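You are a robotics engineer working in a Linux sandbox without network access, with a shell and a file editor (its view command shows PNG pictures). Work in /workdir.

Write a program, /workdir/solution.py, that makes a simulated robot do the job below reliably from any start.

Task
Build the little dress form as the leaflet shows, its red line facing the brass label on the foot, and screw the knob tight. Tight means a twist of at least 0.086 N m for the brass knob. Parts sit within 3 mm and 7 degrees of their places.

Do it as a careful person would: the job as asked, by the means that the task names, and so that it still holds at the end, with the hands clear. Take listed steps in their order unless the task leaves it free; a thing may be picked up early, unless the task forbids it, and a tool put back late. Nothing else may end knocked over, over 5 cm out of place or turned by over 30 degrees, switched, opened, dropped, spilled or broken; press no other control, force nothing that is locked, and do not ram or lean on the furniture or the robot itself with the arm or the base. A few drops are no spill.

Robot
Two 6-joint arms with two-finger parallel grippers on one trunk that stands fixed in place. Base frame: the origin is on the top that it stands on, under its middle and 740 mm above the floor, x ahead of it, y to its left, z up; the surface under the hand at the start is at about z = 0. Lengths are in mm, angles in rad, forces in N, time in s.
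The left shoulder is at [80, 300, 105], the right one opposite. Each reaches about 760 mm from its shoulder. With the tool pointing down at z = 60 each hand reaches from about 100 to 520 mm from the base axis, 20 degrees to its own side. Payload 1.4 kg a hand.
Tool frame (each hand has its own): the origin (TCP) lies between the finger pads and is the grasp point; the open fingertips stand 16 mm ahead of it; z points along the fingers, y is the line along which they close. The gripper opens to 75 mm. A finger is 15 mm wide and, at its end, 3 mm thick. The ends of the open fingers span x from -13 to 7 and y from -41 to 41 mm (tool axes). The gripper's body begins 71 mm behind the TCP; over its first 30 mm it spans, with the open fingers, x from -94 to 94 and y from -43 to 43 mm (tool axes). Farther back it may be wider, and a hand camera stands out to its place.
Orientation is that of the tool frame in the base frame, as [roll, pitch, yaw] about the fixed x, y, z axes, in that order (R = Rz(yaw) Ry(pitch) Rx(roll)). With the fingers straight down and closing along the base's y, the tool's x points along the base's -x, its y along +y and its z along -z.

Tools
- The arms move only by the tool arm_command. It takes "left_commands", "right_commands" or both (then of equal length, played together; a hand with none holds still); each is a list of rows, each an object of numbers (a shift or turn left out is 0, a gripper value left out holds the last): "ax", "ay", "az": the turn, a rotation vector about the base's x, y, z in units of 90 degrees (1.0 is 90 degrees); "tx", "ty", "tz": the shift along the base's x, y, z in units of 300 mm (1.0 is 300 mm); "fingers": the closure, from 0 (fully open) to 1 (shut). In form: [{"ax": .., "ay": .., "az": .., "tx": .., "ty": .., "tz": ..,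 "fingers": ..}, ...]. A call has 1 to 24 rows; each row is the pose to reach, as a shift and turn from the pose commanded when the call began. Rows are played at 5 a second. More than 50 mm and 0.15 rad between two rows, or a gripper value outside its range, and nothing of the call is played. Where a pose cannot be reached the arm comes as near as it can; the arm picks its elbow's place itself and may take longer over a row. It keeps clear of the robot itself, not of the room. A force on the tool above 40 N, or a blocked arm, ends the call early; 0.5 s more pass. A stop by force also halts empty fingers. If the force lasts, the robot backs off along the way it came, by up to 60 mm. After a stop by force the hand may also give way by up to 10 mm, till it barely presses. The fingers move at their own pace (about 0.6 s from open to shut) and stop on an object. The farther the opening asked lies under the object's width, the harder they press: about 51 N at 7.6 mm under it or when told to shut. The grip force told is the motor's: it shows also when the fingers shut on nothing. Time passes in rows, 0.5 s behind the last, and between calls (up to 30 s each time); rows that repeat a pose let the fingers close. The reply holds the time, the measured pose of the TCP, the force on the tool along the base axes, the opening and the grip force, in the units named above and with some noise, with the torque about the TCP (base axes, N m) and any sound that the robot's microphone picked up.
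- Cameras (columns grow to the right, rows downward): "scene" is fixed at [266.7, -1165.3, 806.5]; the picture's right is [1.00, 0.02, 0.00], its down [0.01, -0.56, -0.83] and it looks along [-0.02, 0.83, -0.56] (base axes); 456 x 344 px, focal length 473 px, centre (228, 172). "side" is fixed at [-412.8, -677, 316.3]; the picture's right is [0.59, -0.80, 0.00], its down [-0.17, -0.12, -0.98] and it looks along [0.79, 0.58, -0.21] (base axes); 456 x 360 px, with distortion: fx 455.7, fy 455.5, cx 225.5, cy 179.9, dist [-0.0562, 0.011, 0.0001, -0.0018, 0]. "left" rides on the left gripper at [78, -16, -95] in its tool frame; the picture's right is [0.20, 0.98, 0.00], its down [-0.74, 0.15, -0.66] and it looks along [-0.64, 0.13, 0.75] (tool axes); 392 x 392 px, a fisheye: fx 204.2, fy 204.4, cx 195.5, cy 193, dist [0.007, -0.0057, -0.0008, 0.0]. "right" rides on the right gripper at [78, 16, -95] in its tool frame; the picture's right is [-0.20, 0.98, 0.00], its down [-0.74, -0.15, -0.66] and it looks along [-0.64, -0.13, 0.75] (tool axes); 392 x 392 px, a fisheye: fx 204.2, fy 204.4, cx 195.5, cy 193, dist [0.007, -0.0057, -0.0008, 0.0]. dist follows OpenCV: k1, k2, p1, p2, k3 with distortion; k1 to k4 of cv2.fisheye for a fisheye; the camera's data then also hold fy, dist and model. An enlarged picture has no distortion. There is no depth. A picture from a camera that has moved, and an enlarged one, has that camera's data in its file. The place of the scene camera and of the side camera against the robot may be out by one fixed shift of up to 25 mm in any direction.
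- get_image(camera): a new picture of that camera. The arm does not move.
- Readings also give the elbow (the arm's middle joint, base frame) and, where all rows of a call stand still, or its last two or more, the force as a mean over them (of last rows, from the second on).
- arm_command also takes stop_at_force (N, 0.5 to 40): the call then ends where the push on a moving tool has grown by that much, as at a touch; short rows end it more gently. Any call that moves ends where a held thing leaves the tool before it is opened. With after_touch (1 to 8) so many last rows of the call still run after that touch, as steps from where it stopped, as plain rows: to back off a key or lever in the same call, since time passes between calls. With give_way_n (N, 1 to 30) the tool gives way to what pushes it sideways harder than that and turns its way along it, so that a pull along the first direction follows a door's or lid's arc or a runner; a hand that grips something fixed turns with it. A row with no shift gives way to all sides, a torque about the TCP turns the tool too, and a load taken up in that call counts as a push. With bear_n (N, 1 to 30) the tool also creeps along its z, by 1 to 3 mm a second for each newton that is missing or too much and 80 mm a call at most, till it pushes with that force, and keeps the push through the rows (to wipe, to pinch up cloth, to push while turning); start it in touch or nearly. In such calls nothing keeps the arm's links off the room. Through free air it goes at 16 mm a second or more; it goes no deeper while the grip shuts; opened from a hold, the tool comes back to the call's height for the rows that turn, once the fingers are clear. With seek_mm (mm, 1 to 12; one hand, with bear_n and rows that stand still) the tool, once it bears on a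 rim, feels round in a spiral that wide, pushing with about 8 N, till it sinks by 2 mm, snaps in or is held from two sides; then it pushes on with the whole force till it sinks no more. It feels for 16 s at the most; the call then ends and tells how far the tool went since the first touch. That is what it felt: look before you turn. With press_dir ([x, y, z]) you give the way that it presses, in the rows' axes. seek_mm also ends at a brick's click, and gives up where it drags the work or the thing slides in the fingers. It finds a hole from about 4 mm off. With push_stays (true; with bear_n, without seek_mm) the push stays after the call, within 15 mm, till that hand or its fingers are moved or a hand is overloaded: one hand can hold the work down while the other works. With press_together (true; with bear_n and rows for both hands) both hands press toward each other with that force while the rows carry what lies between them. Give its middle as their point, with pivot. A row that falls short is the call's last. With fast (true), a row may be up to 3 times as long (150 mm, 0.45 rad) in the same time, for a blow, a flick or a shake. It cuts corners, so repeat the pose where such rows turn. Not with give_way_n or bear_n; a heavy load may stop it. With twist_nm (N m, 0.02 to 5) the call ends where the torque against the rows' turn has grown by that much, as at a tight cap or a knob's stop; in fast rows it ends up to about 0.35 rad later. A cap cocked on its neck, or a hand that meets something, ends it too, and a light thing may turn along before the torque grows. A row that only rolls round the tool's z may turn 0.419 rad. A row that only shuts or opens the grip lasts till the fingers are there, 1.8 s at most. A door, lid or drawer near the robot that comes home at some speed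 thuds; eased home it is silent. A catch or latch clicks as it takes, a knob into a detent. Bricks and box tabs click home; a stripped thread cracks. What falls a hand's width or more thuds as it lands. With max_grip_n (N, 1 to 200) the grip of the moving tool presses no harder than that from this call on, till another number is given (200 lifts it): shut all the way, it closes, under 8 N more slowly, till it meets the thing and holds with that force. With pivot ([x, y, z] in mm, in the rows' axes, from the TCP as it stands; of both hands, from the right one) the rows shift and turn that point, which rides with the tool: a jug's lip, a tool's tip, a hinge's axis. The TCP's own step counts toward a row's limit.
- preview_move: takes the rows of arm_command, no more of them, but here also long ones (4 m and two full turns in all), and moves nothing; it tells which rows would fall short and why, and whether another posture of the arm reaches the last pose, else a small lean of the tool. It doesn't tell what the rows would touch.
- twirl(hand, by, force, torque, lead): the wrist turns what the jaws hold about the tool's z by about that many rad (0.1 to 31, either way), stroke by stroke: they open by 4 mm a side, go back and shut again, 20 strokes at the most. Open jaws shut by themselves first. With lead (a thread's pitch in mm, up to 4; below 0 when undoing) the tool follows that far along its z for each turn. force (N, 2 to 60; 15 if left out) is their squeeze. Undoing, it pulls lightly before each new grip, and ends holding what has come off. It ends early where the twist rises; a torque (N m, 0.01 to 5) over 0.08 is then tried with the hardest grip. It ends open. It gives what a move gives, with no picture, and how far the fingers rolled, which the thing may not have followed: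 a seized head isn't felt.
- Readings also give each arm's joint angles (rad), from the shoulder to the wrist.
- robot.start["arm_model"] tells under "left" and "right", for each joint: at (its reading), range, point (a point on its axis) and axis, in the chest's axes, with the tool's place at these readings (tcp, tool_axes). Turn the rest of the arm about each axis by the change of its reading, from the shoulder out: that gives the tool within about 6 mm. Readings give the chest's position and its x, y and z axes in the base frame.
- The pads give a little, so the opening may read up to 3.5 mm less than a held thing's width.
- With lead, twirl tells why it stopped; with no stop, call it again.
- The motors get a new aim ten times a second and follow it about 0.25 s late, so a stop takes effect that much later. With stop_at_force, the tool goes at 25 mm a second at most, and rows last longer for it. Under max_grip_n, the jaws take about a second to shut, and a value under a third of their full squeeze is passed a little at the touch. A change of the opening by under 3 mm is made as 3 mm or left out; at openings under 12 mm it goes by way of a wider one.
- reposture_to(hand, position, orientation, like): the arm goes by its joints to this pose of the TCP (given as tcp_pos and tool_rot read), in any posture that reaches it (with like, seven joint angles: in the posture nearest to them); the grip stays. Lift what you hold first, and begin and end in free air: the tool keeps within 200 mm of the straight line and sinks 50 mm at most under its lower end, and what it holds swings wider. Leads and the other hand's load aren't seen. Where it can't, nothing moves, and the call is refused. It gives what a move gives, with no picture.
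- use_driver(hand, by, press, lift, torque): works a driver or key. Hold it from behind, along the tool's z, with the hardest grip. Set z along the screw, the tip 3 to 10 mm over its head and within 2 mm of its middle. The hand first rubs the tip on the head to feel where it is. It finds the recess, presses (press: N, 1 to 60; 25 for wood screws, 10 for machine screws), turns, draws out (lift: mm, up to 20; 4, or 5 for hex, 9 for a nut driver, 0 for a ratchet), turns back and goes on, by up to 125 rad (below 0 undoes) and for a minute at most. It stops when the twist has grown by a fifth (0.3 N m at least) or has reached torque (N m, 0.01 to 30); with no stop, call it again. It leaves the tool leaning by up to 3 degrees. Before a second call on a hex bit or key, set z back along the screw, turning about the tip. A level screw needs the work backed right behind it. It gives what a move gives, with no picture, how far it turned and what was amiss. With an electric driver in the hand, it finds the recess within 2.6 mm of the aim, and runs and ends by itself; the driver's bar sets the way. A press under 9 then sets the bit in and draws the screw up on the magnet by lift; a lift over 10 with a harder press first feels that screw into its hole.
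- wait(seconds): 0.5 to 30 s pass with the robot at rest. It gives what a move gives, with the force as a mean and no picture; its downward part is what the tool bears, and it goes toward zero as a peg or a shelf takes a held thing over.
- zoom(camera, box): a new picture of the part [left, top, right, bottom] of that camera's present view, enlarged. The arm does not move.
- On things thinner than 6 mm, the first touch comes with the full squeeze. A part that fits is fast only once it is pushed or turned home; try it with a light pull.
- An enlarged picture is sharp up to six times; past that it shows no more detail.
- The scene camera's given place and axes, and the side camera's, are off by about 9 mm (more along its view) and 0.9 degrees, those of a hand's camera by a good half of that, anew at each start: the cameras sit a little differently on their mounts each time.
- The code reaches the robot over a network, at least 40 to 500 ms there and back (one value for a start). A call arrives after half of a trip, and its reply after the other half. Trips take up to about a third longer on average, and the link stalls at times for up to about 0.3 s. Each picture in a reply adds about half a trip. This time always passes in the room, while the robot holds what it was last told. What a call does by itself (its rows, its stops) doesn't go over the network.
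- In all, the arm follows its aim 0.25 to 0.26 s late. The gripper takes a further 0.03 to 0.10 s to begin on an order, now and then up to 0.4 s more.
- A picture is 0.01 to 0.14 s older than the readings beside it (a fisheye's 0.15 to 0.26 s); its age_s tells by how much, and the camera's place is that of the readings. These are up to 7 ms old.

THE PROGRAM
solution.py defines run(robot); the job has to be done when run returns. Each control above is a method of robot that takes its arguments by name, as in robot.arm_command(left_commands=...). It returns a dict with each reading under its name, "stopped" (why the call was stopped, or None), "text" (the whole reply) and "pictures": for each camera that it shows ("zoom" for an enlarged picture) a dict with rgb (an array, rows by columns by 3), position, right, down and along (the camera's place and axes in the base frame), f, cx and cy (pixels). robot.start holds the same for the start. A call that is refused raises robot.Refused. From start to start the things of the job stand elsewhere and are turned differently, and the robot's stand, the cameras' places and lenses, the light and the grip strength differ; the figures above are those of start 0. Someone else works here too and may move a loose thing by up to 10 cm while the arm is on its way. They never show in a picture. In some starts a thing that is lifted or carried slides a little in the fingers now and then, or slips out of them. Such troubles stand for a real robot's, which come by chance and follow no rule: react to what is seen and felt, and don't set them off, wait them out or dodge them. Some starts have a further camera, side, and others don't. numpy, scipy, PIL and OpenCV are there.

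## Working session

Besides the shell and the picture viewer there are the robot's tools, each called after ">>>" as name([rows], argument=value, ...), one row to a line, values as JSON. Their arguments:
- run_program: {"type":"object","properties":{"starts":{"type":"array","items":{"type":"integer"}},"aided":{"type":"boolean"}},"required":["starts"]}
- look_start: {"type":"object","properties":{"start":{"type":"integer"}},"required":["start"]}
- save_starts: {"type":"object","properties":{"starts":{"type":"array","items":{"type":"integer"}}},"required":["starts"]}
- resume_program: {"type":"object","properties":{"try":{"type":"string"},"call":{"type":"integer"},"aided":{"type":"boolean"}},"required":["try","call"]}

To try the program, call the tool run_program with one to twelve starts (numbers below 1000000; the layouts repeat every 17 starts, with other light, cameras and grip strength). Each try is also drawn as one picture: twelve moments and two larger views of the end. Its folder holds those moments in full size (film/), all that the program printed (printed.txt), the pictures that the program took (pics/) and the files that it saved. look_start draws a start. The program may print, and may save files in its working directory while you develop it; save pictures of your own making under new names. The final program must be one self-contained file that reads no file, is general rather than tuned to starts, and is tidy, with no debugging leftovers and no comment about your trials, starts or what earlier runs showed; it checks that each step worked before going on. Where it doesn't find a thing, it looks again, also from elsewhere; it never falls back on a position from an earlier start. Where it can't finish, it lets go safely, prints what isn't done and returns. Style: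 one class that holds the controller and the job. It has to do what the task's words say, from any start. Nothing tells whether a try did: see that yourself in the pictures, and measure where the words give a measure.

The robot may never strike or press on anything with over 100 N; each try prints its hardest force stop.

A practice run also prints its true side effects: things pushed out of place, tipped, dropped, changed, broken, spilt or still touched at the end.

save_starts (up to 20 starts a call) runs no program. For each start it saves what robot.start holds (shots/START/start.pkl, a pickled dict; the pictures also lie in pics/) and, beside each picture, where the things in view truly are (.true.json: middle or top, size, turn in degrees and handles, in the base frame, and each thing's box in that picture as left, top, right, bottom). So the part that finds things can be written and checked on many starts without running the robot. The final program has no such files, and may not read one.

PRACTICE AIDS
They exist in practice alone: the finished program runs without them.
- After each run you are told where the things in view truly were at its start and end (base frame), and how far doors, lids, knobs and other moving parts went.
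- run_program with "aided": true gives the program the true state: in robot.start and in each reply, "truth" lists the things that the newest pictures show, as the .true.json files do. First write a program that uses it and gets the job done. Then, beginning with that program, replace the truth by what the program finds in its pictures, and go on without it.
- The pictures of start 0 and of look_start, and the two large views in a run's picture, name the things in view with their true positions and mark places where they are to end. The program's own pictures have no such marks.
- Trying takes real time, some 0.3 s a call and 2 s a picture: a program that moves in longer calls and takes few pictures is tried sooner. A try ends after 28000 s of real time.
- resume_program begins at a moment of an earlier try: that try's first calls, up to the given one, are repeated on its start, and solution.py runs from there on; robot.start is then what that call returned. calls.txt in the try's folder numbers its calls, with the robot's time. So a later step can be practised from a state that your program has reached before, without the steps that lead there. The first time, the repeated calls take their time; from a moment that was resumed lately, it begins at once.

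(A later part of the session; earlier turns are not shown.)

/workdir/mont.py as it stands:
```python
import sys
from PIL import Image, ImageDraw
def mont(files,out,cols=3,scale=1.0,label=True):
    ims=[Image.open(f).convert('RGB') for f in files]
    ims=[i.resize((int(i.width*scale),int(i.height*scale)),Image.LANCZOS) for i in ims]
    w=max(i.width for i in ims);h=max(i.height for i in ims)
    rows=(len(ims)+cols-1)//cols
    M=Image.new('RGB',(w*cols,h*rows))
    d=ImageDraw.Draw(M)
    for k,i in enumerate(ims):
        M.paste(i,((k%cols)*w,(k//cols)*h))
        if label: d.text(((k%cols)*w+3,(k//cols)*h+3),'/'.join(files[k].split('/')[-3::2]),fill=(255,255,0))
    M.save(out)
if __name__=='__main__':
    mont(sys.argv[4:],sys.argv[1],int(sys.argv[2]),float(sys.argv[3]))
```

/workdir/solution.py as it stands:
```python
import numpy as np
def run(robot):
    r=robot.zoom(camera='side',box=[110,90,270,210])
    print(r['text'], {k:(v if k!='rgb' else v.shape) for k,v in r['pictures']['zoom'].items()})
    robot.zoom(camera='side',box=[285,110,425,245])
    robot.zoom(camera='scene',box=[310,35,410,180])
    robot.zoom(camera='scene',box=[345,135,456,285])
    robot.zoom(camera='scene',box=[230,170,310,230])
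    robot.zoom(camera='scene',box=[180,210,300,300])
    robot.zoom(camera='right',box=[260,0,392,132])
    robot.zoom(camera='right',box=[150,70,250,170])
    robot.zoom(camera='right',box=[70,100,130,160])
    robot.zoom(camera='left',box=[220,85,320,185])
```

View /workdir/v/a.png

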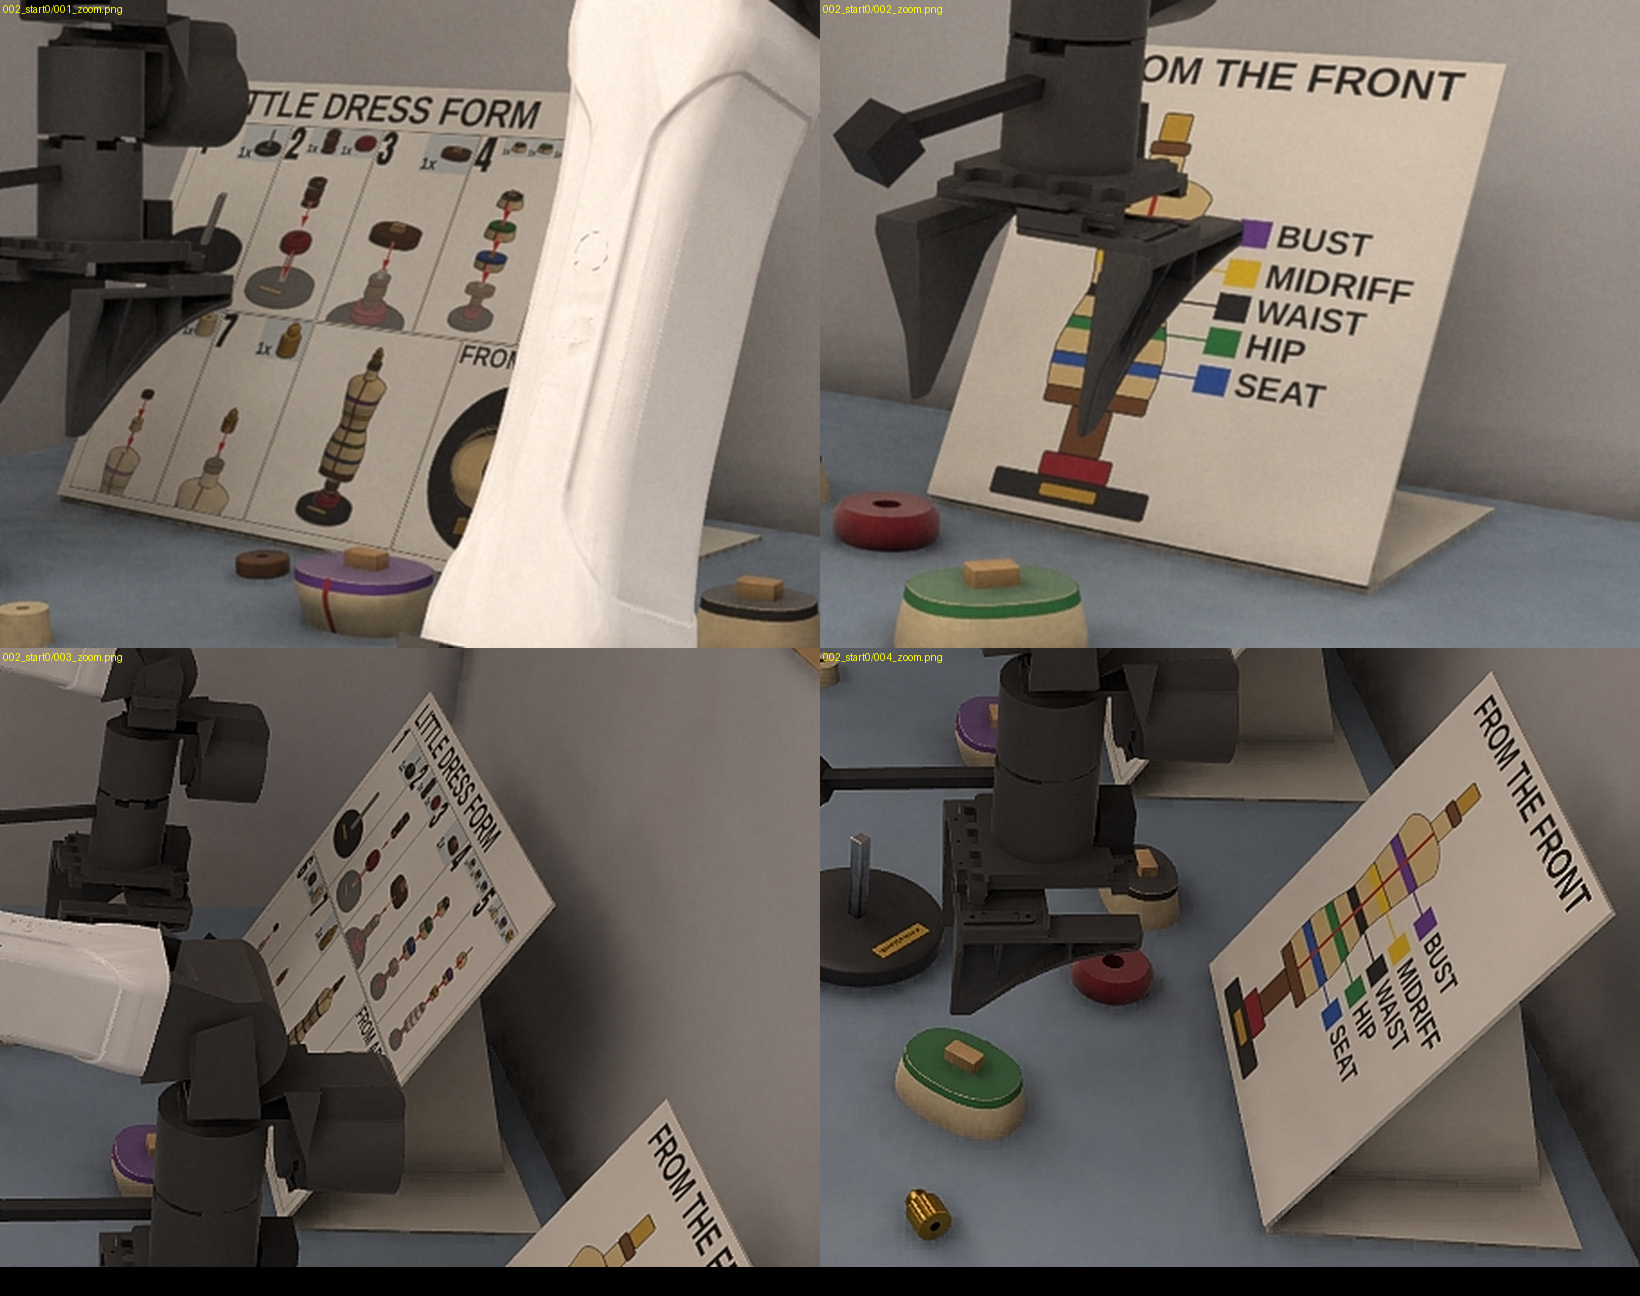

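View /workdir/v/b.png

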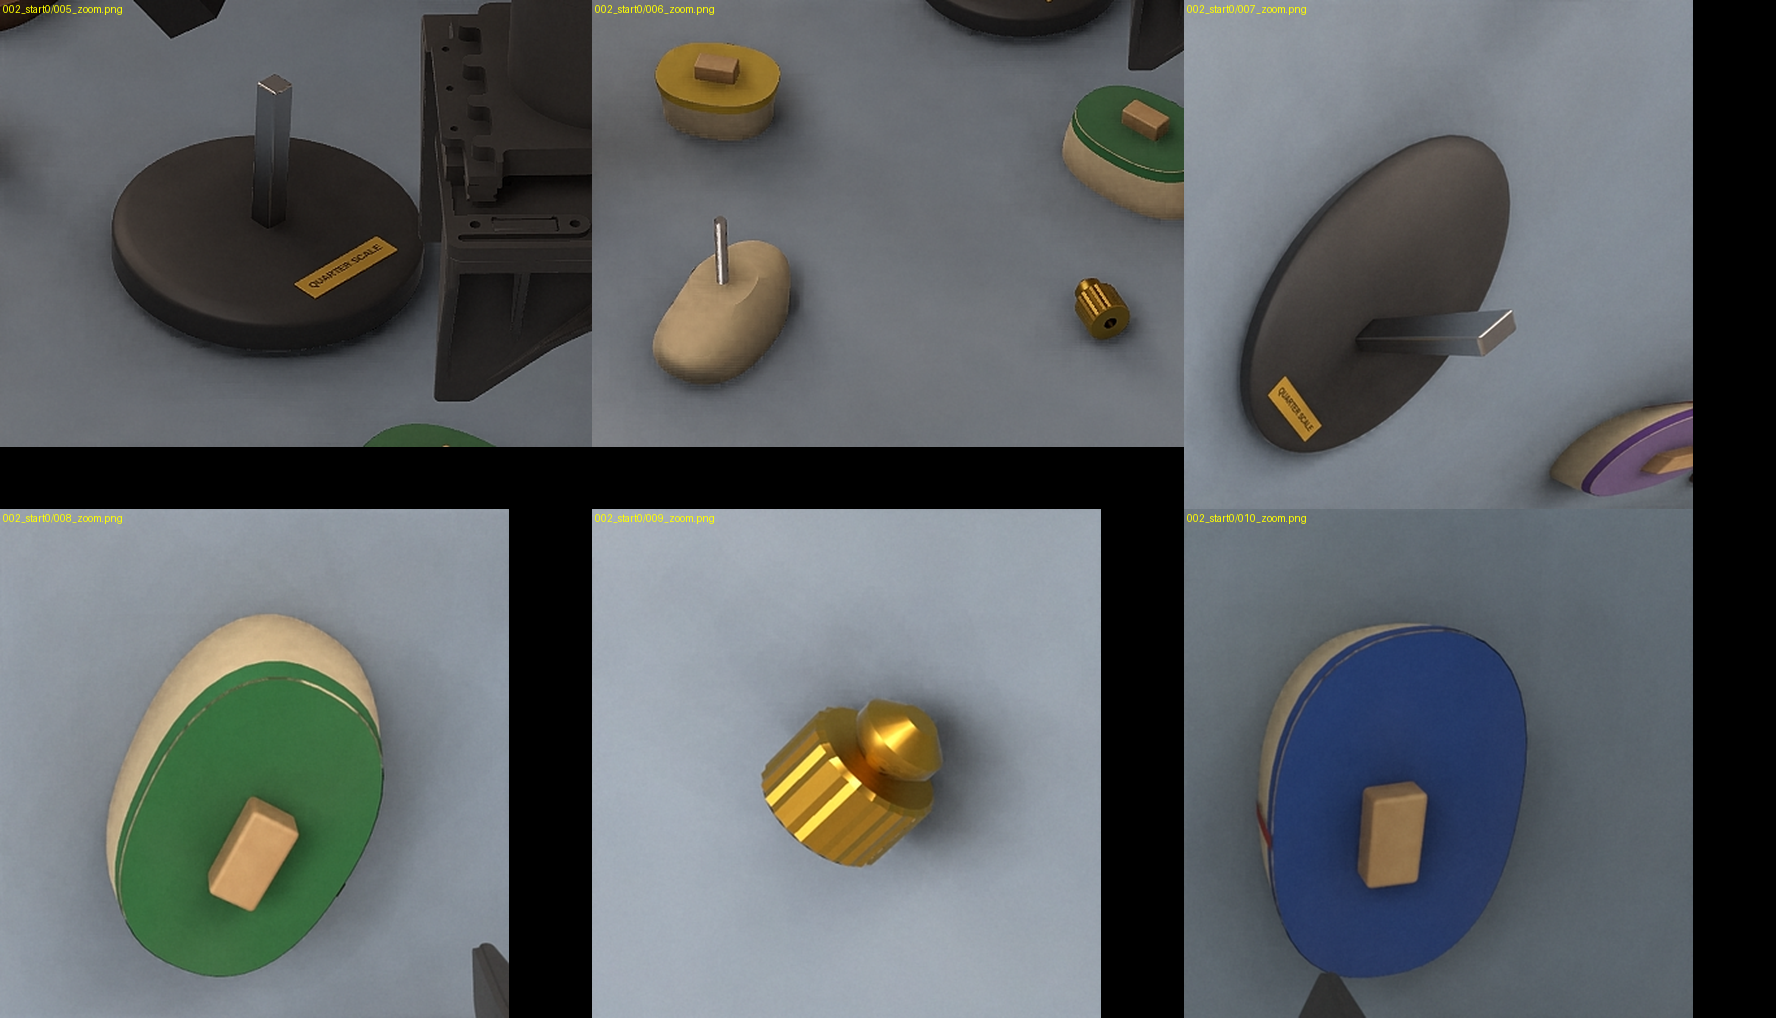

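```bash
cd /workdir && mkdir -p dev && cat > dev/lib0.py <<'E'
import numpy as np, pickle
from scipy.spatial.transform import Rotation as Rot
np.set_printoptions(precision=2, suppress=True, linewidth=160)
def rv(v): return Rot.from_rotvec(v).as_matrix()
def lg(R): return Rot.from_matrix(R).as_rotvec()
def rpy(a): return Rot.from_euler('xyz',a).as_matrix()
DOWN=np.diag([-1.,1,-1])
def toolR(yaw,tilt):
    return rv([0,0,np.radians(yaw)])@rv([0,-np.radians(tilt),0])@DOWN
class Bot:
    def __init__(s,robot):
        s.r=robot; s.last=robot.start
        s.cmd={h:s.pose(h) for h in('left','right')}
        s.log=[]
    def pose(s,h):
        return np.array(s.last[h+'_tcp_pos'],float), rpy(s.last[h+'_tool_rot'])
    def rec(s,tag,r):
        d={k:v for k,v in r.items() if k!='text'}
        d['tag']=tag; d['cmd']={h:(p.copy(),R.copy()) for h,(p,R) in s.cmd.items()}
        d['state']={k:v for k,v in s.last.items() if k not in('text','pictures')}
        s.log.append(d)
    def save(s): pickle.dump(s.log,open('log.pkl','wb'))
    def move(s,h,p=None,R=None,fingers=None,step=40,ang=0.14,hold=0,verbose=False,**kw):
        p0,R0=s.cmd[h]
        p=p0 if p is None else np.array(p,float); R=R0 if R is None else R
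        w=lg(R@R0.T); n=max(1,int(np.ceil(max(np.linalg.norm(p-p0)/step,np.linalg.norm(w)/ang))))
        k=0
        while k<n:
            m=min(24-hold,n-k); rows=[]
            for i in list(range(1,m+1))+[m]*hold:
                d=(p-p0)*i/n/300; a=w*i/n/(np.pi/2)
                row=dict(tx=d[0],ty=d[1],tz=d[2],ax=a[0],ay=a[1],az=a[2])
                if fingers is not None: row['fingers']=fingers
                rows.append({k_:float(v) for k_,v in row.items()})
            s.last=s.r.arm_command(**{h+'_commands':rows},**kw); k+=m
            s.cmd[h]=(p0+(p-p0)*k/n, rv(w*k/n)@R0)
            s.rec('move',s.last)
            if verbose: print(s.last['text'])
            if s.last['stopped']: print('STOP',s.last['stopped']); break
        return s.last
    def err(s,h):
        p,R=s.pose(h); return p-s.cmd[h][0], np.degrees(lg(R@s.cmd[h][1].T))
    def img(s,cam,tag=''):
        r=s.r.get_image(camera=cam); s.rec('img:'+cam+':'+tag,r); return r
    def zoom(s,cam,box,tag=''):
        r=s.r.zoom(camera=cam,box=[float(b) for b in box]); s.rec('zoom:'+cam+':'+tag,r); return r
E
cat > dev/e1.py <<'E'
def run(robot):
    b=Bot(robot)
    r=b.move('left',[330,260,230],toolR(0,25),verbose=True)
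    print(r.keys(), r['pictures'].keys())
    print(b.err('left'))
    r=b.move('right',[330,-280,230],toolR(0,25))
    print(b.err('right'))
    r=b.img('left'); print(r['text'],r.keys())
    b.img('right')
    b.move('left',[300,260,150],toolR(0,-5))
    print(b.err('left'))
    b.move('left',[400,260,300],toolR(0,70))
    print(b.err('left'))
    b.img('left')
    b.img('side')
    b.img('scene')
    b.zoom('side',[110,90,270,210])
    print(robot.preview_move(left_commands=[dict(ay=70/90)])['text'])
    b.save()
E
cat dev/lib0.py dev/e1.py > solution.py
python3 mont.py v/a.png 5 0.8 $(for i in $(seq 0 16); do echo shots/$i/pics/000_scene.png; done); for i in $(seq 0 16); do cat shots/$i/pics/000_scene.json; echo; cat shots/$i/pics/000_side.json 2>/dev/null| cut -c1-50; cat shots/$i/pics/000_left.json | cut -c1-40,130-; echo; done
```

```text
{"position": [266.7, -1165.3, 806.5], "right": [0.9998, 0.0182, 0.0], "down": [0.0102, -0.5574, -0.8302], "along": [-0.0151, 0.8301, -0.5575], "f": 472.6, "cx": 228.0, "cy": 172.0, "age_s": 0.119}
{"position": [-412.8, -677.0, 316.3], "right": [0.
{"position": [321.7, 279.0, 204.1], "rig96, -0.762], "f": 204.2, "cx": 195.5, "cy": 193.0, "fy": 204.4, "dist": [0.007, -0.0057, -0.0008, 0.0], "model": "fisheye", "age_s": 0.254}

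{"position": [-148.9, -535.7, 717.4], "right": [0.7798, -0.626, 0.0], "down": [-0.4274, -0.5324, -0.7307], "along": [0.4574, 0.5698, -0.6827], "f": 423.0, "cx": 228.0, "cy": 172.0, "age_s": 0.111}
{"position": [39.7, -6.2, 1074.0], "right": [0.207
{"position": [321.4, 280.0, 209.9], "rig57, -0.7615], "f": 204.2, "cx": 195.5, "cy": 193.0, "fy": 204.4, "dist": [0.007, -0.0057, -0.0008, 0.0], "model": "fisheye", "age_s": 0.198}

{"position": [-59.9, 18.0, 612.8], "right": [0.1768, -0.9843, 0.0], "down": [-0.7506, -0.1348, -0.6469], "along": [0.6367, 0.1143, -0.7626], "f": 170.3, "cx": 228.0, "cy": 172.0, "age_s": 0.12}
{"position": [254.7, -1090.8, 635.9], "right": [0.
{"position": [320.9, 278.2, 209.9], "rig74, -0.7622], "f": 204.2, "cx": 195.5, "cy": 193.0, "fy": 204.4, "dist": [0.007, -0.0057, -0.0008, 0.0], "model": "fisheye", "age_s": 0.236}

{"position": [-256.4, -574.1, 1157.0], "right": [0.7754, -0.6315, 0.0], "down": [-0.4777, -0.5865, -0.6541], "along": [0.4131, 0.5072, -0.7564], "f": 472.6, "cx": 228.0, "cy": 172.0, "age_s": 0.041}
{"position": [-435.4, -863.2, 667.1], "right": [0.
{"position": [322.0, 279.2, 216.4], "rig9, -0.7581], "f": 204.2, "cx": 195.5, "cy": 193.0, "fy": 204.4, "dist": [0.007, -0.0057, -0.0008, 0.0], "model": "fisheye", "age_s": 0.189}

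{"position": [-385.5, -934.8, 1344.5], "right": [0.8333, -0.5529, 0.0], "down": [-0.4012, -0.6047, -0.6881], "along": [0.3804, 0.5733, -0.7257], "f": 472.6, "cx": 228.0, "cy": 172.0, "age_s": 0.064}
{"position": [-56.0, 157.3, 1053.4], "right": [-0.
{"position": [320.9, 279.4, 210.4], "rig69, -0.762], "f": 204.2, "cx": 195.5, "cy": 193.0, "fy": 204.4, "dist": [0.007, -0.0057, -0.0008, 0.0], "model": "fisheye", "age_s": 0.222}

{"position": [667.2, -692.2, 788.1], "right": [0.8778, 0.4791, 0.0], "down": [0.3653, -0.6694, -0.6468], "along": [-0.3099, 0.5678, -0.7626], "f": 348.4, "cx": 228.0, "cy": 172.0, "age_s": 0.034}
{"position": [-677.5, -869.2, 566.4], "right": [0.
{"position": [320.4, 278.4, 201.5], "rig4, -0.7619], "f": 204.2, "cx": 195.5, "cy": 193.0, "fy": 204.4, "dist": [0.007, -0.0057, -0.0008, 0.0], "model": "fisheye", "age_s": 0.186}

{"position": [-164.1, -330.4, 945.6], "right": [0.6547, -0.7559, 0.0], "down": [-0.6068, -0.5256, -0.5963], "along": [0.4507, 0.3904, -0.8028], "f": 361.9, "cx": 228.0, "cy": 172.0, "age_s": 0.079}
{"position": [-299.1, -983.8, 672.8], "right": [0.
{"position": [320.5, 278.6, 209.8], "rig92, -0.7631], "f": 204.2, "cx": 195.5, "cy": 193.0, "fy": 204.4, "dist": [0.007, -0.0057, -0.0008, 0.0], "model": "fisheye", "age_s": 0.192}

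{"position": [113.3, -451.2, 944.3], "right": [0.9353, -0.3538, 0.0], "down": [-0.3043, -0.8045, -0.5101], "along": [0.1805, 0.4771, -0.8601], "f": 454.0, "cx": 228.0, "cy": 172.0, "age_s": 0.029}
{"position": [-110.1, 39.0, 1418.3], "right": [0.1
{"position": [321.2, 278.1, 210.3], "rig, -0.7642], "f": 204.2, "cx": 195.5, "cy": 193.0, "fy": 204.4, "dist": [0.007, -0.0057, -0.0008, 0.0], "model": "fisheye", "age_s": 0.189}

{"position": [-178.8, 685.1, 794.3], "right": [-0.6965, -0.7176, 0.0], "down": [-0.4915, 0.477, -0.7286], "along": [0.5228, -0.5075, -0.6849], "f": 347.6, "cx": 228.0, "cy": 172.0, "age_s": 0.028}
{"position": [186.1, -762.2, 431.7], "right": [0.9
{"position": [319.8, 278.9, 210.2], "rig6, -0.7656], "f": 204.2, "cx": 195.5, "cy": 193.0, "fy": 204.4, "dist": [0.007, -0.0057, -0.0008, 0.0], "model": "fisheye", "age_s": 0.258}

{"position": [-288.1, -954.3, 881.7], "right": [0.8051, -0.5931, 0.0], "down": [-0.36, -0.4888, -0.7947], "along": [0.4713, 0.6398, -0.6071], "f": 472.6, "cx": 228.0, "cy": 172.0, "age_s": 0.067}
{"position": [-49.5, -22.9, 1411.0], "right": [-0.
{"position": [321.3, 279.5, 202.2], "rig1, -0.7635], "f": 204.2, "cx": 195.5, "cy": 193.0, "fy": 204.4, "dist": [0.007, -0.0057, -0.0008, 0.0], "model": "fisheye", "age_s": 0.205}

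{"position": [-206.8, -325.8, 914.3], "right": [0.6716, -0.7409, 0.0], "down": [-0.5488, -0.4975, -0.6718], "along": [0.4978, 0.4512, -0.7407], "f": 457.7, "cx": 228.0, "cy": 172.0, "age_s": 0.094}
{"position": [-95.4, 471.5, 1436.1], "right": [-0.
{"position": [321.2, 279.3, 210.0], "rig88, -0.7614], "f": 204.2, "cx": 195.5, "cy": 193.0, "fy": 204.4, "dist": [0.007, -0.0057, -0.0008, 0.0], "model": "fisheye", "age_s": 0.182}

{"position": [-243.6, -530.9, 684.7], "right": [0.6538, -0.7567, 0.0], "down": [-0.46, -0.3974, -0.794], "along": [0.6008, 0.5191, -0.6079], "f": 472.6, "cx": 228.0, "cy": 172.0, "age_s": 0.093}
{"position": [-160.4, 238.8, 1356.4], "right": [-0
{"position": [320.6, 279.0, 209.7], "rig44, -0.7628], "f": 204.2, "cx": 195.5, "cy": 193.0, "fy": 204.4, "dist": [0.007, -0.0057, -0.0008, 0.0], "model": "fisheye", "age_s": 0.172}

{"position": [-229.7, 528.8, 947.3], "right": [-0.7293, -0.6842, 0.0], "down": [-0.5399, 0.5756, -0.6142], "along": [0.4202, -0.4479, -0.7892], "f": 365.8, "cx": 228.0, "cy": 172.0, "age_s": 0.082}
{"position": [-294.7, -774.3, 566.9], "right": [0.
{"position": [320.2, 278.8, 211.8], "rig4, -0.7635], "f": 204.2, "cx": 195.5, "cy": 193.0, "fy": 204.4, "dist": [0.007, -0.0057, -0.0008, 0.0], "model": "fisheye", "age_s": 0.188}

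{"position": [653.8, -724.5, 1065.7], "right": [0.9482, 0.3175, 0.0], "down": [0.239, -0.7136, -0.6585], "along": [-0.2091, 0.6245, -0.7525], "f": 472.6, "cx": 228.0, "cy": 172.0, "age_s": 0.11}
{"position": [6.5, 108.2, 1059.5], "right": [0.066
{"position": [320.7, 279.7, 210.1], "rig -0.7632], "f": 204.2, "cx": 195.5, "cy": 193.0, "fy": 204.4, "dist": [0.007, -0.0057, -0.0008, 0.0], "model": "fisheye", "age_s": 0.16}

{"position": [-314.3, -363.6, 769.9], "right": [0.5653, -0.8249, 0.0], "down": [-0.5387, -0.3692, -0.7573], "along": [0.6247, 0.4281, -0.6531], "f": 466.2, "cx": 228.0, "cy": 172.0, "age_s": 0.058}
{"position": [-398.5, -937.4, 500.6], "right": [0.
{"position": [319.9, 279.7, 210.1], "rig1, -0.7638], "f": 204.2, "cx": 195.5, "cy": 193.0, "fy": 204.4, "dist": [0.007, -0.0057, -0.0008, 0.0], "model": "fisheye", "age_s": 0.231}

{"position": [-175.5, -601.0, 723.6], "right": [0.7756, -0.6312, 0.0], "down": [-0.4178, -0.5133, -0.7496], "along": [0.4732, 0.5814, -0.6618], "f": 434.3, "cx": 228.0, "cy": 172.0, "age_s": 0.025}
{"position": [-52.5, 239.8, 1068.6], "right": [-0.
{"position": [318.9, 278.2, 205.7], "rig, -0.7665], "f": 204.2, "cx": 195.5, "cy": 193.0, "fy": 204.4, "dist": [0.007, -0.0057, -0.0008, 0.0], "model": "fisheye", "age_s": 0.246}

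{"position": [-256.6, -342.4, 820.7], "right": [0.566, -0.8244, 0.0], "down": [-0.5765, -0.3957, -0.7149], "along": [0.5894, 0.4046, -0.6992], "f": 472.6, "cx": 228.0, "cy": 172.0, "age_s": 0.05}
{"position": [-219.0, -42.8, 1375.1], "right": [0.
{"position": [321.5, 279.3, 199.6], "rig95, -0.7638], "f": 204.2, "cx": 195.5, "cy": 193.0, "fy": 204.4, "dist": [0.007, -0.0057, -0.0008, 0.0], "model": "fisheye", "age_s": 0.191}
```

>>> run_program(starts=[0])

```text
start 0: the program ran to its end; ended at 9 s after 11 calls; force stops 0; side effects: none; picture: runs/003_start0/film.png
truly, at the start (base frame, mm): iron foot middle [349.0, -125.0, 42.0], turned 43.0 degrees; felt ring middle [518.0, -171.0, 9.0], turned -58.0 degrees; turned sleeve middle [225.0, -64.0, 18.0], turned 122.0 degrees; oval plate middle [243.0, 67.0, 11.0], turned -122.0 degrees; seat section middle [385.0, 365.0, 18.0], turned 20.0 degrees; hip section middle [407.0, -287.0, 19.0], turned 139.0 degrees; waist section middle [551.0, -76.0, 18.0], turned 98.0 degrees; midriff section middle [185.0, -246.0, 18.0], turned 168.0 degrees; bust section middle [465.0, 114.0, 20.0], turned -89.0 degrees; shoulder section middle [197.0, -402.0, 36.0], turned -118.0 degrees; neck section middle [334.0, 228.0, 9.0], turned 90.0 degrees; neck disc middle [510.0, 232.0, 5.0], turned 18.0 degrees; brass knob middle [377.0, -394.0, 11.0], turned -67.0 degrees; leaflet middle [655.0, 259.0, 133.0], turned -91.0 degrees; figure card middle [667.0, -283.0, 120.0], turned -93.0 degrees
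truly, at the end (base frame, mm): iron foot middle [349.0, -125.0, 42.0], turned 43.0 degrees; felt ring middle [518.0, -171.0, 9.0], turned -58.0 degrees; turned sleeve middle [225.0, -64.0, 18.0], turned 122.0 degrees; oval plate middle [243.0, 67.0, 11.0], turned -122.0 degrees; seat section middle [385.0, 365.0, 18.0], turned 20.0 degrees; hip section middle [407.0, -287.0, 19.0], turned 139.0 degrees; waist section middle [551.0, -76.0, 18.0], turned 98.0 degrees; midriff section middle [185.0, -246.0, 18.0], turned 168.0 degrees; bust section middle [465.0, 114.0, 20.0], turned -89.0 degrees; shoulder section middle [197.0, -402.0, 36.0], turned -118.0 degrees; neck section middle [334.0, 228.0, 9.0], turned 90.0 degrees; neck disc middle [510.0, 232.0, 5.0], turned 18.0 degrees; brass knob middle [377.0, -394.0, 11.0], turned -67.0 degrees; leaflet middle [655.0, 259.0, 133.0], turned -91.0 degrees; figure card middle [667.0, -283.0, 120.0], turned -93.0 degrees
clock: 1.4
left_tcp_pos: [329.1, 260.1, 233.2]
left_tool_rot: [-3.133, 0.436, 3.126]
left_contact_force: [-0.6, 0.2, 1.7]
left_wrist_torque: [-0.04, -0.02, -0.03]
left_finger_gap: 74.9
left_finger_force: 0.0
left_joint angles: [0.157, -0.15, 0.0, 1.539, 1.319, 1.623, 0.129]
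left_elbow: [40.9, 303.1, 365.8]
right_tcp_pos: [397.3, -294.6, 122.5]
right_tool_rot: [3.133, -0.021, 3.14]
right_contact_force: [-0.4, 0.1, -0.3]
right_wrist_torque: [0.04, -0.01, 0.0]
right_finger_gap: 74.9
right_finger_force: 0.0
right_joint angles: [0.01, 0.449, 0.0, 1.286, 1.426, 1.562, 0.012]
right_elbow: [195.1, -299.0, 343.1]
left joints allow a turn about the tool's z of: [2.269, -1.92]
chest position: [-0.0, -0.1, 105.1]
chest axes: [[1.0, 0.0, 0.0], [0.0, 1.0, 0.0], [0.0, 0.0, 1.0]]
dict_keys(['stopped', 'text', 'clock', 'left_tcp_pos', 'left_tool_rot', 'left_contact_force', 'left_wrist_torque', 'left_finger_gap', 'left_finger_force', 'left_joint angles', 'left_elbow', 'right_tcp_pos', 'right_tool_rot', 'right_contact_force', 'right_wrist_torque', 'right_finger_gap', 'right_finger_force', 'right_joint angles', 'right_elbow', "left joints allow a turn about the tool's z of", 'chest position', 'chest axes', 'pictures']) dict_keys([])
(array([-0.9,  0.1,  3.2]), array([-0.45,  0.02, -1.1 ]))
(array([-2.3, -0.9,  4.8]), array([ 0.65, -0.32,  0.63]))
taken dict_keys(['stopped', 'text', 'taken', 'pictures'])
(array([ 5.6, -1.8,  2.1]), array([ 0.71, -1.91, -0.54]))
(array([-3.7,  0.8, -8.5]), array([-0.31,  2.79,  0.17]))
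left hand would fall short: row 1 (row 1: joint 4 at its end (1 is at the shoulder); short by 1.0 mm and 0.506 rad; no clear posture reaches the last pose from here; it does with the tool turned by [0.0, -0.524, 0.0] rad about the base axes)
```

View /workdir/v/a.png

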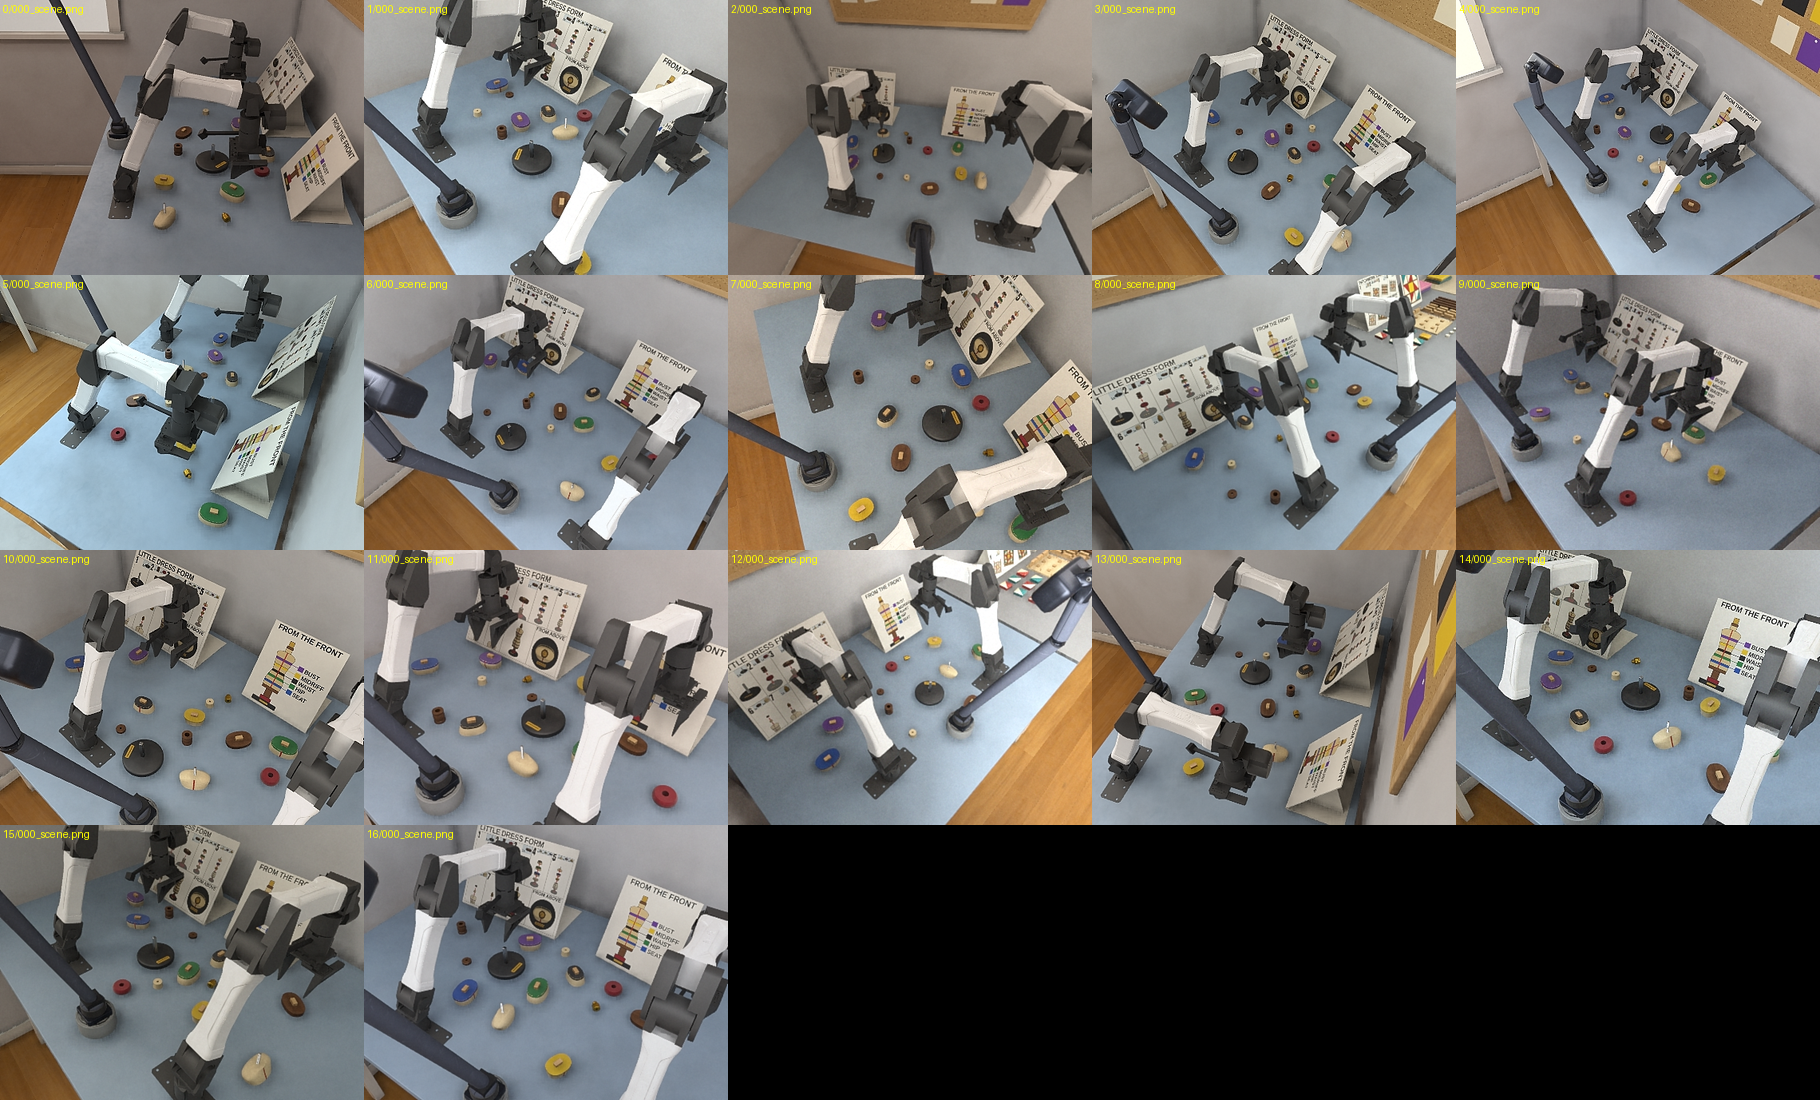

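```bash
cd /workdir && ls runs/003_start0/pics runs/003_start0; python3 mont.py v/a.png 3 1.4 $(ls runs/003_start0/pics/*.png | tail -6)
```

```text
runs/003_start0:
calls.txt
film
film.png
log.pkl
pics
printed.txt
solution.py

runs/003_start0/pics:
000_left.json
000_left.png
000_right.json
000_right.png
000_scene.json
000_scene.png
000_side.json
000_side.png
003_left.json
003_left.png
004_right.json
004_right.png
008_left.json
008_left.png
009_side.json
009_side.png
010_scene.json
010_scene.png
011_zoom.json
011_zoom.png
```

View /workdir/v/a.png

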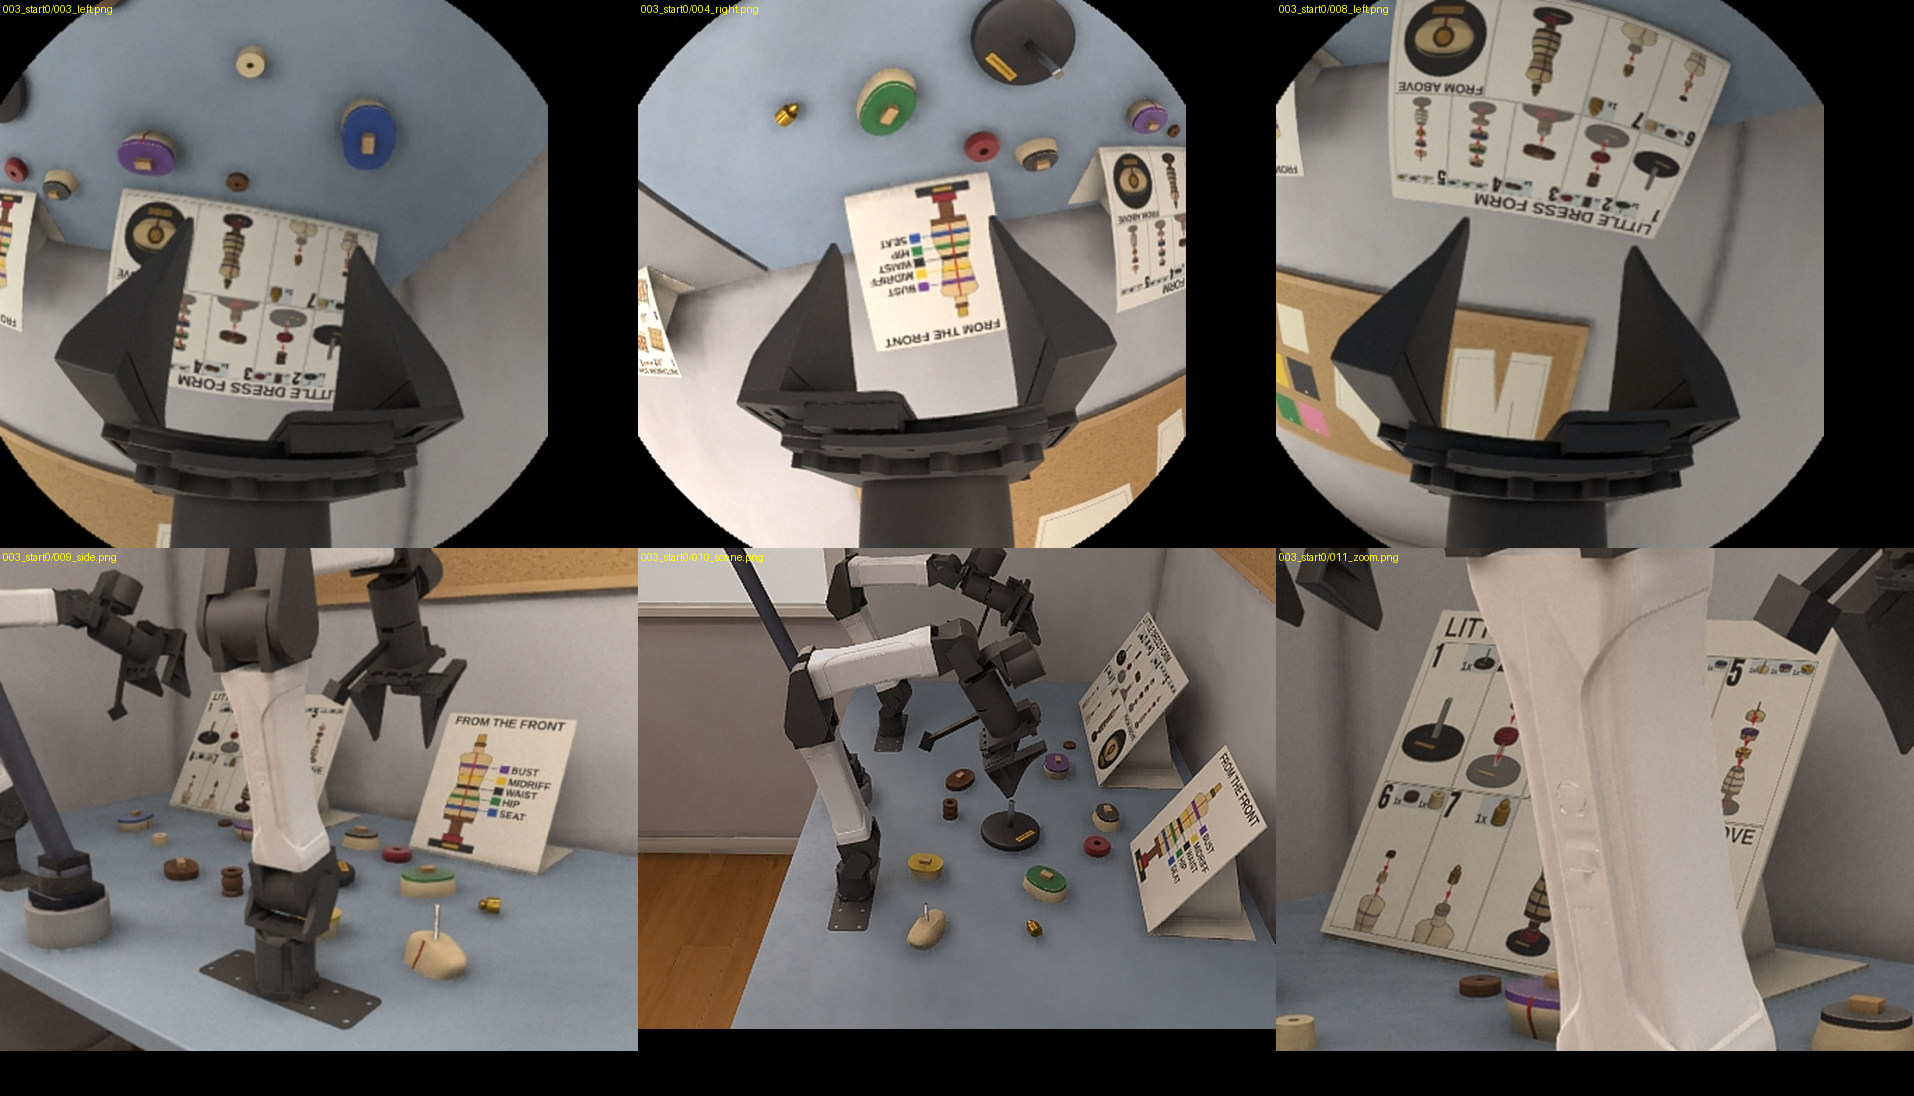

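```bash
cd /workdir && cat > dev/e1.py <<'E'
def run(robot):
    b=Bot(robot)
    b.move('left',[330,260,230],toolR(0,25))
    b.move('left',[400,260,330],toolR(0,65))
    b.img('left')
    for x in (80,160,240):
        for y in (10,95):
            b.zoom('left',[x,y,x+95,y+95])
    b.move('right',[330,-280,230],toolR(0,25))
    b.move('right',[400,-280,330],toolR(0,65))
    b.img('right')
    b.zoom('right',[120,10,300,190])
    b.save()
E
cat dev/lib0.py dev/e1.py > solution.py
```

```text
(no output)
```

>>> run_program(starts=[0])

```text
start 0: the program ran to its end; ended at 9 s after 13 calls; force stops 0; side effects: none; picture: runs/004_start0/film.png
truly, at the start (base frame, mm): iron foot middle [349.0, -125.0, 42.0], turned 43.0 degrees; felt ring middle [518.0, -171.0, 9.0], turned -58.0 degrees; turned sleeve middle [225.0, -64.0, 18.0], turned 122.0 degrees; oval plate middle [243.0, 67.0, 11.0], turned -122.0 degrees; seat section middle [385.0, 365.0, 18.0], turned 20.0 degrees; hip section middle [407.0, -287.0, 19.0], turned 139.0 degrees; waist section middle [551.0, -76.0, 18.0], turned 98.0 degrees; midriff section middle [185.0, -246.0, 18.0], turned 168.0 degrees; bust section middle [465.0, 114.0, 20.0], turned -89.0 degrees; shoulder section middle [197.0, -402.0, 36.0], turned -118.0 degrees; neck section middle [334.0, 228.0, 9.0], turned 90.0 degrees; neck disc middle [510.0, 232.0, 5.0], turned 18.0 degrees; brass knob middle [377.0, -394.0, 11.0], turned -67.0 degrees; leaflet middle [655.0, 259.0, 133.0], turned -91.0 degrees; figure card middle [667.0, -283.0, 120.0], turned -93.0 degrees
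truly, at the end (base frame, mm): iron foot middle [349.0, -125.0, 42.0], turned 43.0 degrees; felt ring middle [518.0, -171.0, 9.0], turned -58.0 degrees; turned sleeve middle [225.0, -64.0, 18.0], turned 122.0 degrees; oval plate middle [243.0, 67.0, 11.0], turned -122.0 degrees; seat section middle [385.0, 365.0, 18.0], turned 20.0 degrees; hip section middle [407.0, -287.0, 19.0], turned 139.0 degrees; waist section middle [551.0, -76.0, 18.0], turned 98.0 degrees; midriff section middle [185.0, -246.0, 18.0], turned 168.0 degrees; bust section middle [465.0, 114.0, 20.0], turned -89.0 degrees; shoulder section middle [197.0, -402.0, 36.0], turned -118.0 degrees; neck section middle [334.0, 228.0, 9.0], turned 90.0 degrees; neck disc middle [510.0, 232.0, 5.0], turned 18.0 degrees; brass knob middle [377.0, -394.0, 11.0], turned -67.0 degrees; leaflet middle [655.0, 259.0, 133.0], turned -91.0 degrees; figure card middle [667.0, -283.0, 120.0], turned -93.0 degrees
```

```bash
cd /workdir && python3 mont.py v/a.png 3 1.5 $(ls runs/004_start0/pics/*zoom.png | python3 -c "
import sys
l=sys.stdin.read().split()
print(*[l[i] for i in (6,6,6,0,2,4,1,3,5)][2:])") ; python3 -c "
from PIL import Image
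import glob
l=sorted(glob.glob('runs/004_start0/pics/*zoom.png'))
M=Image.new('RGB',(600*4,1200))
for k,i in enumerate((5,3,1,6,4,2,0)):
    M.paste(Image.open(l[i]).rotate(180).resize((600,600),Image.LANCZOS),((k%4)*600,(k//4)*600))
M.resize((2000,1000),Image.LANCZOS).save('v/a.png')"
```

```text
(no output)
```

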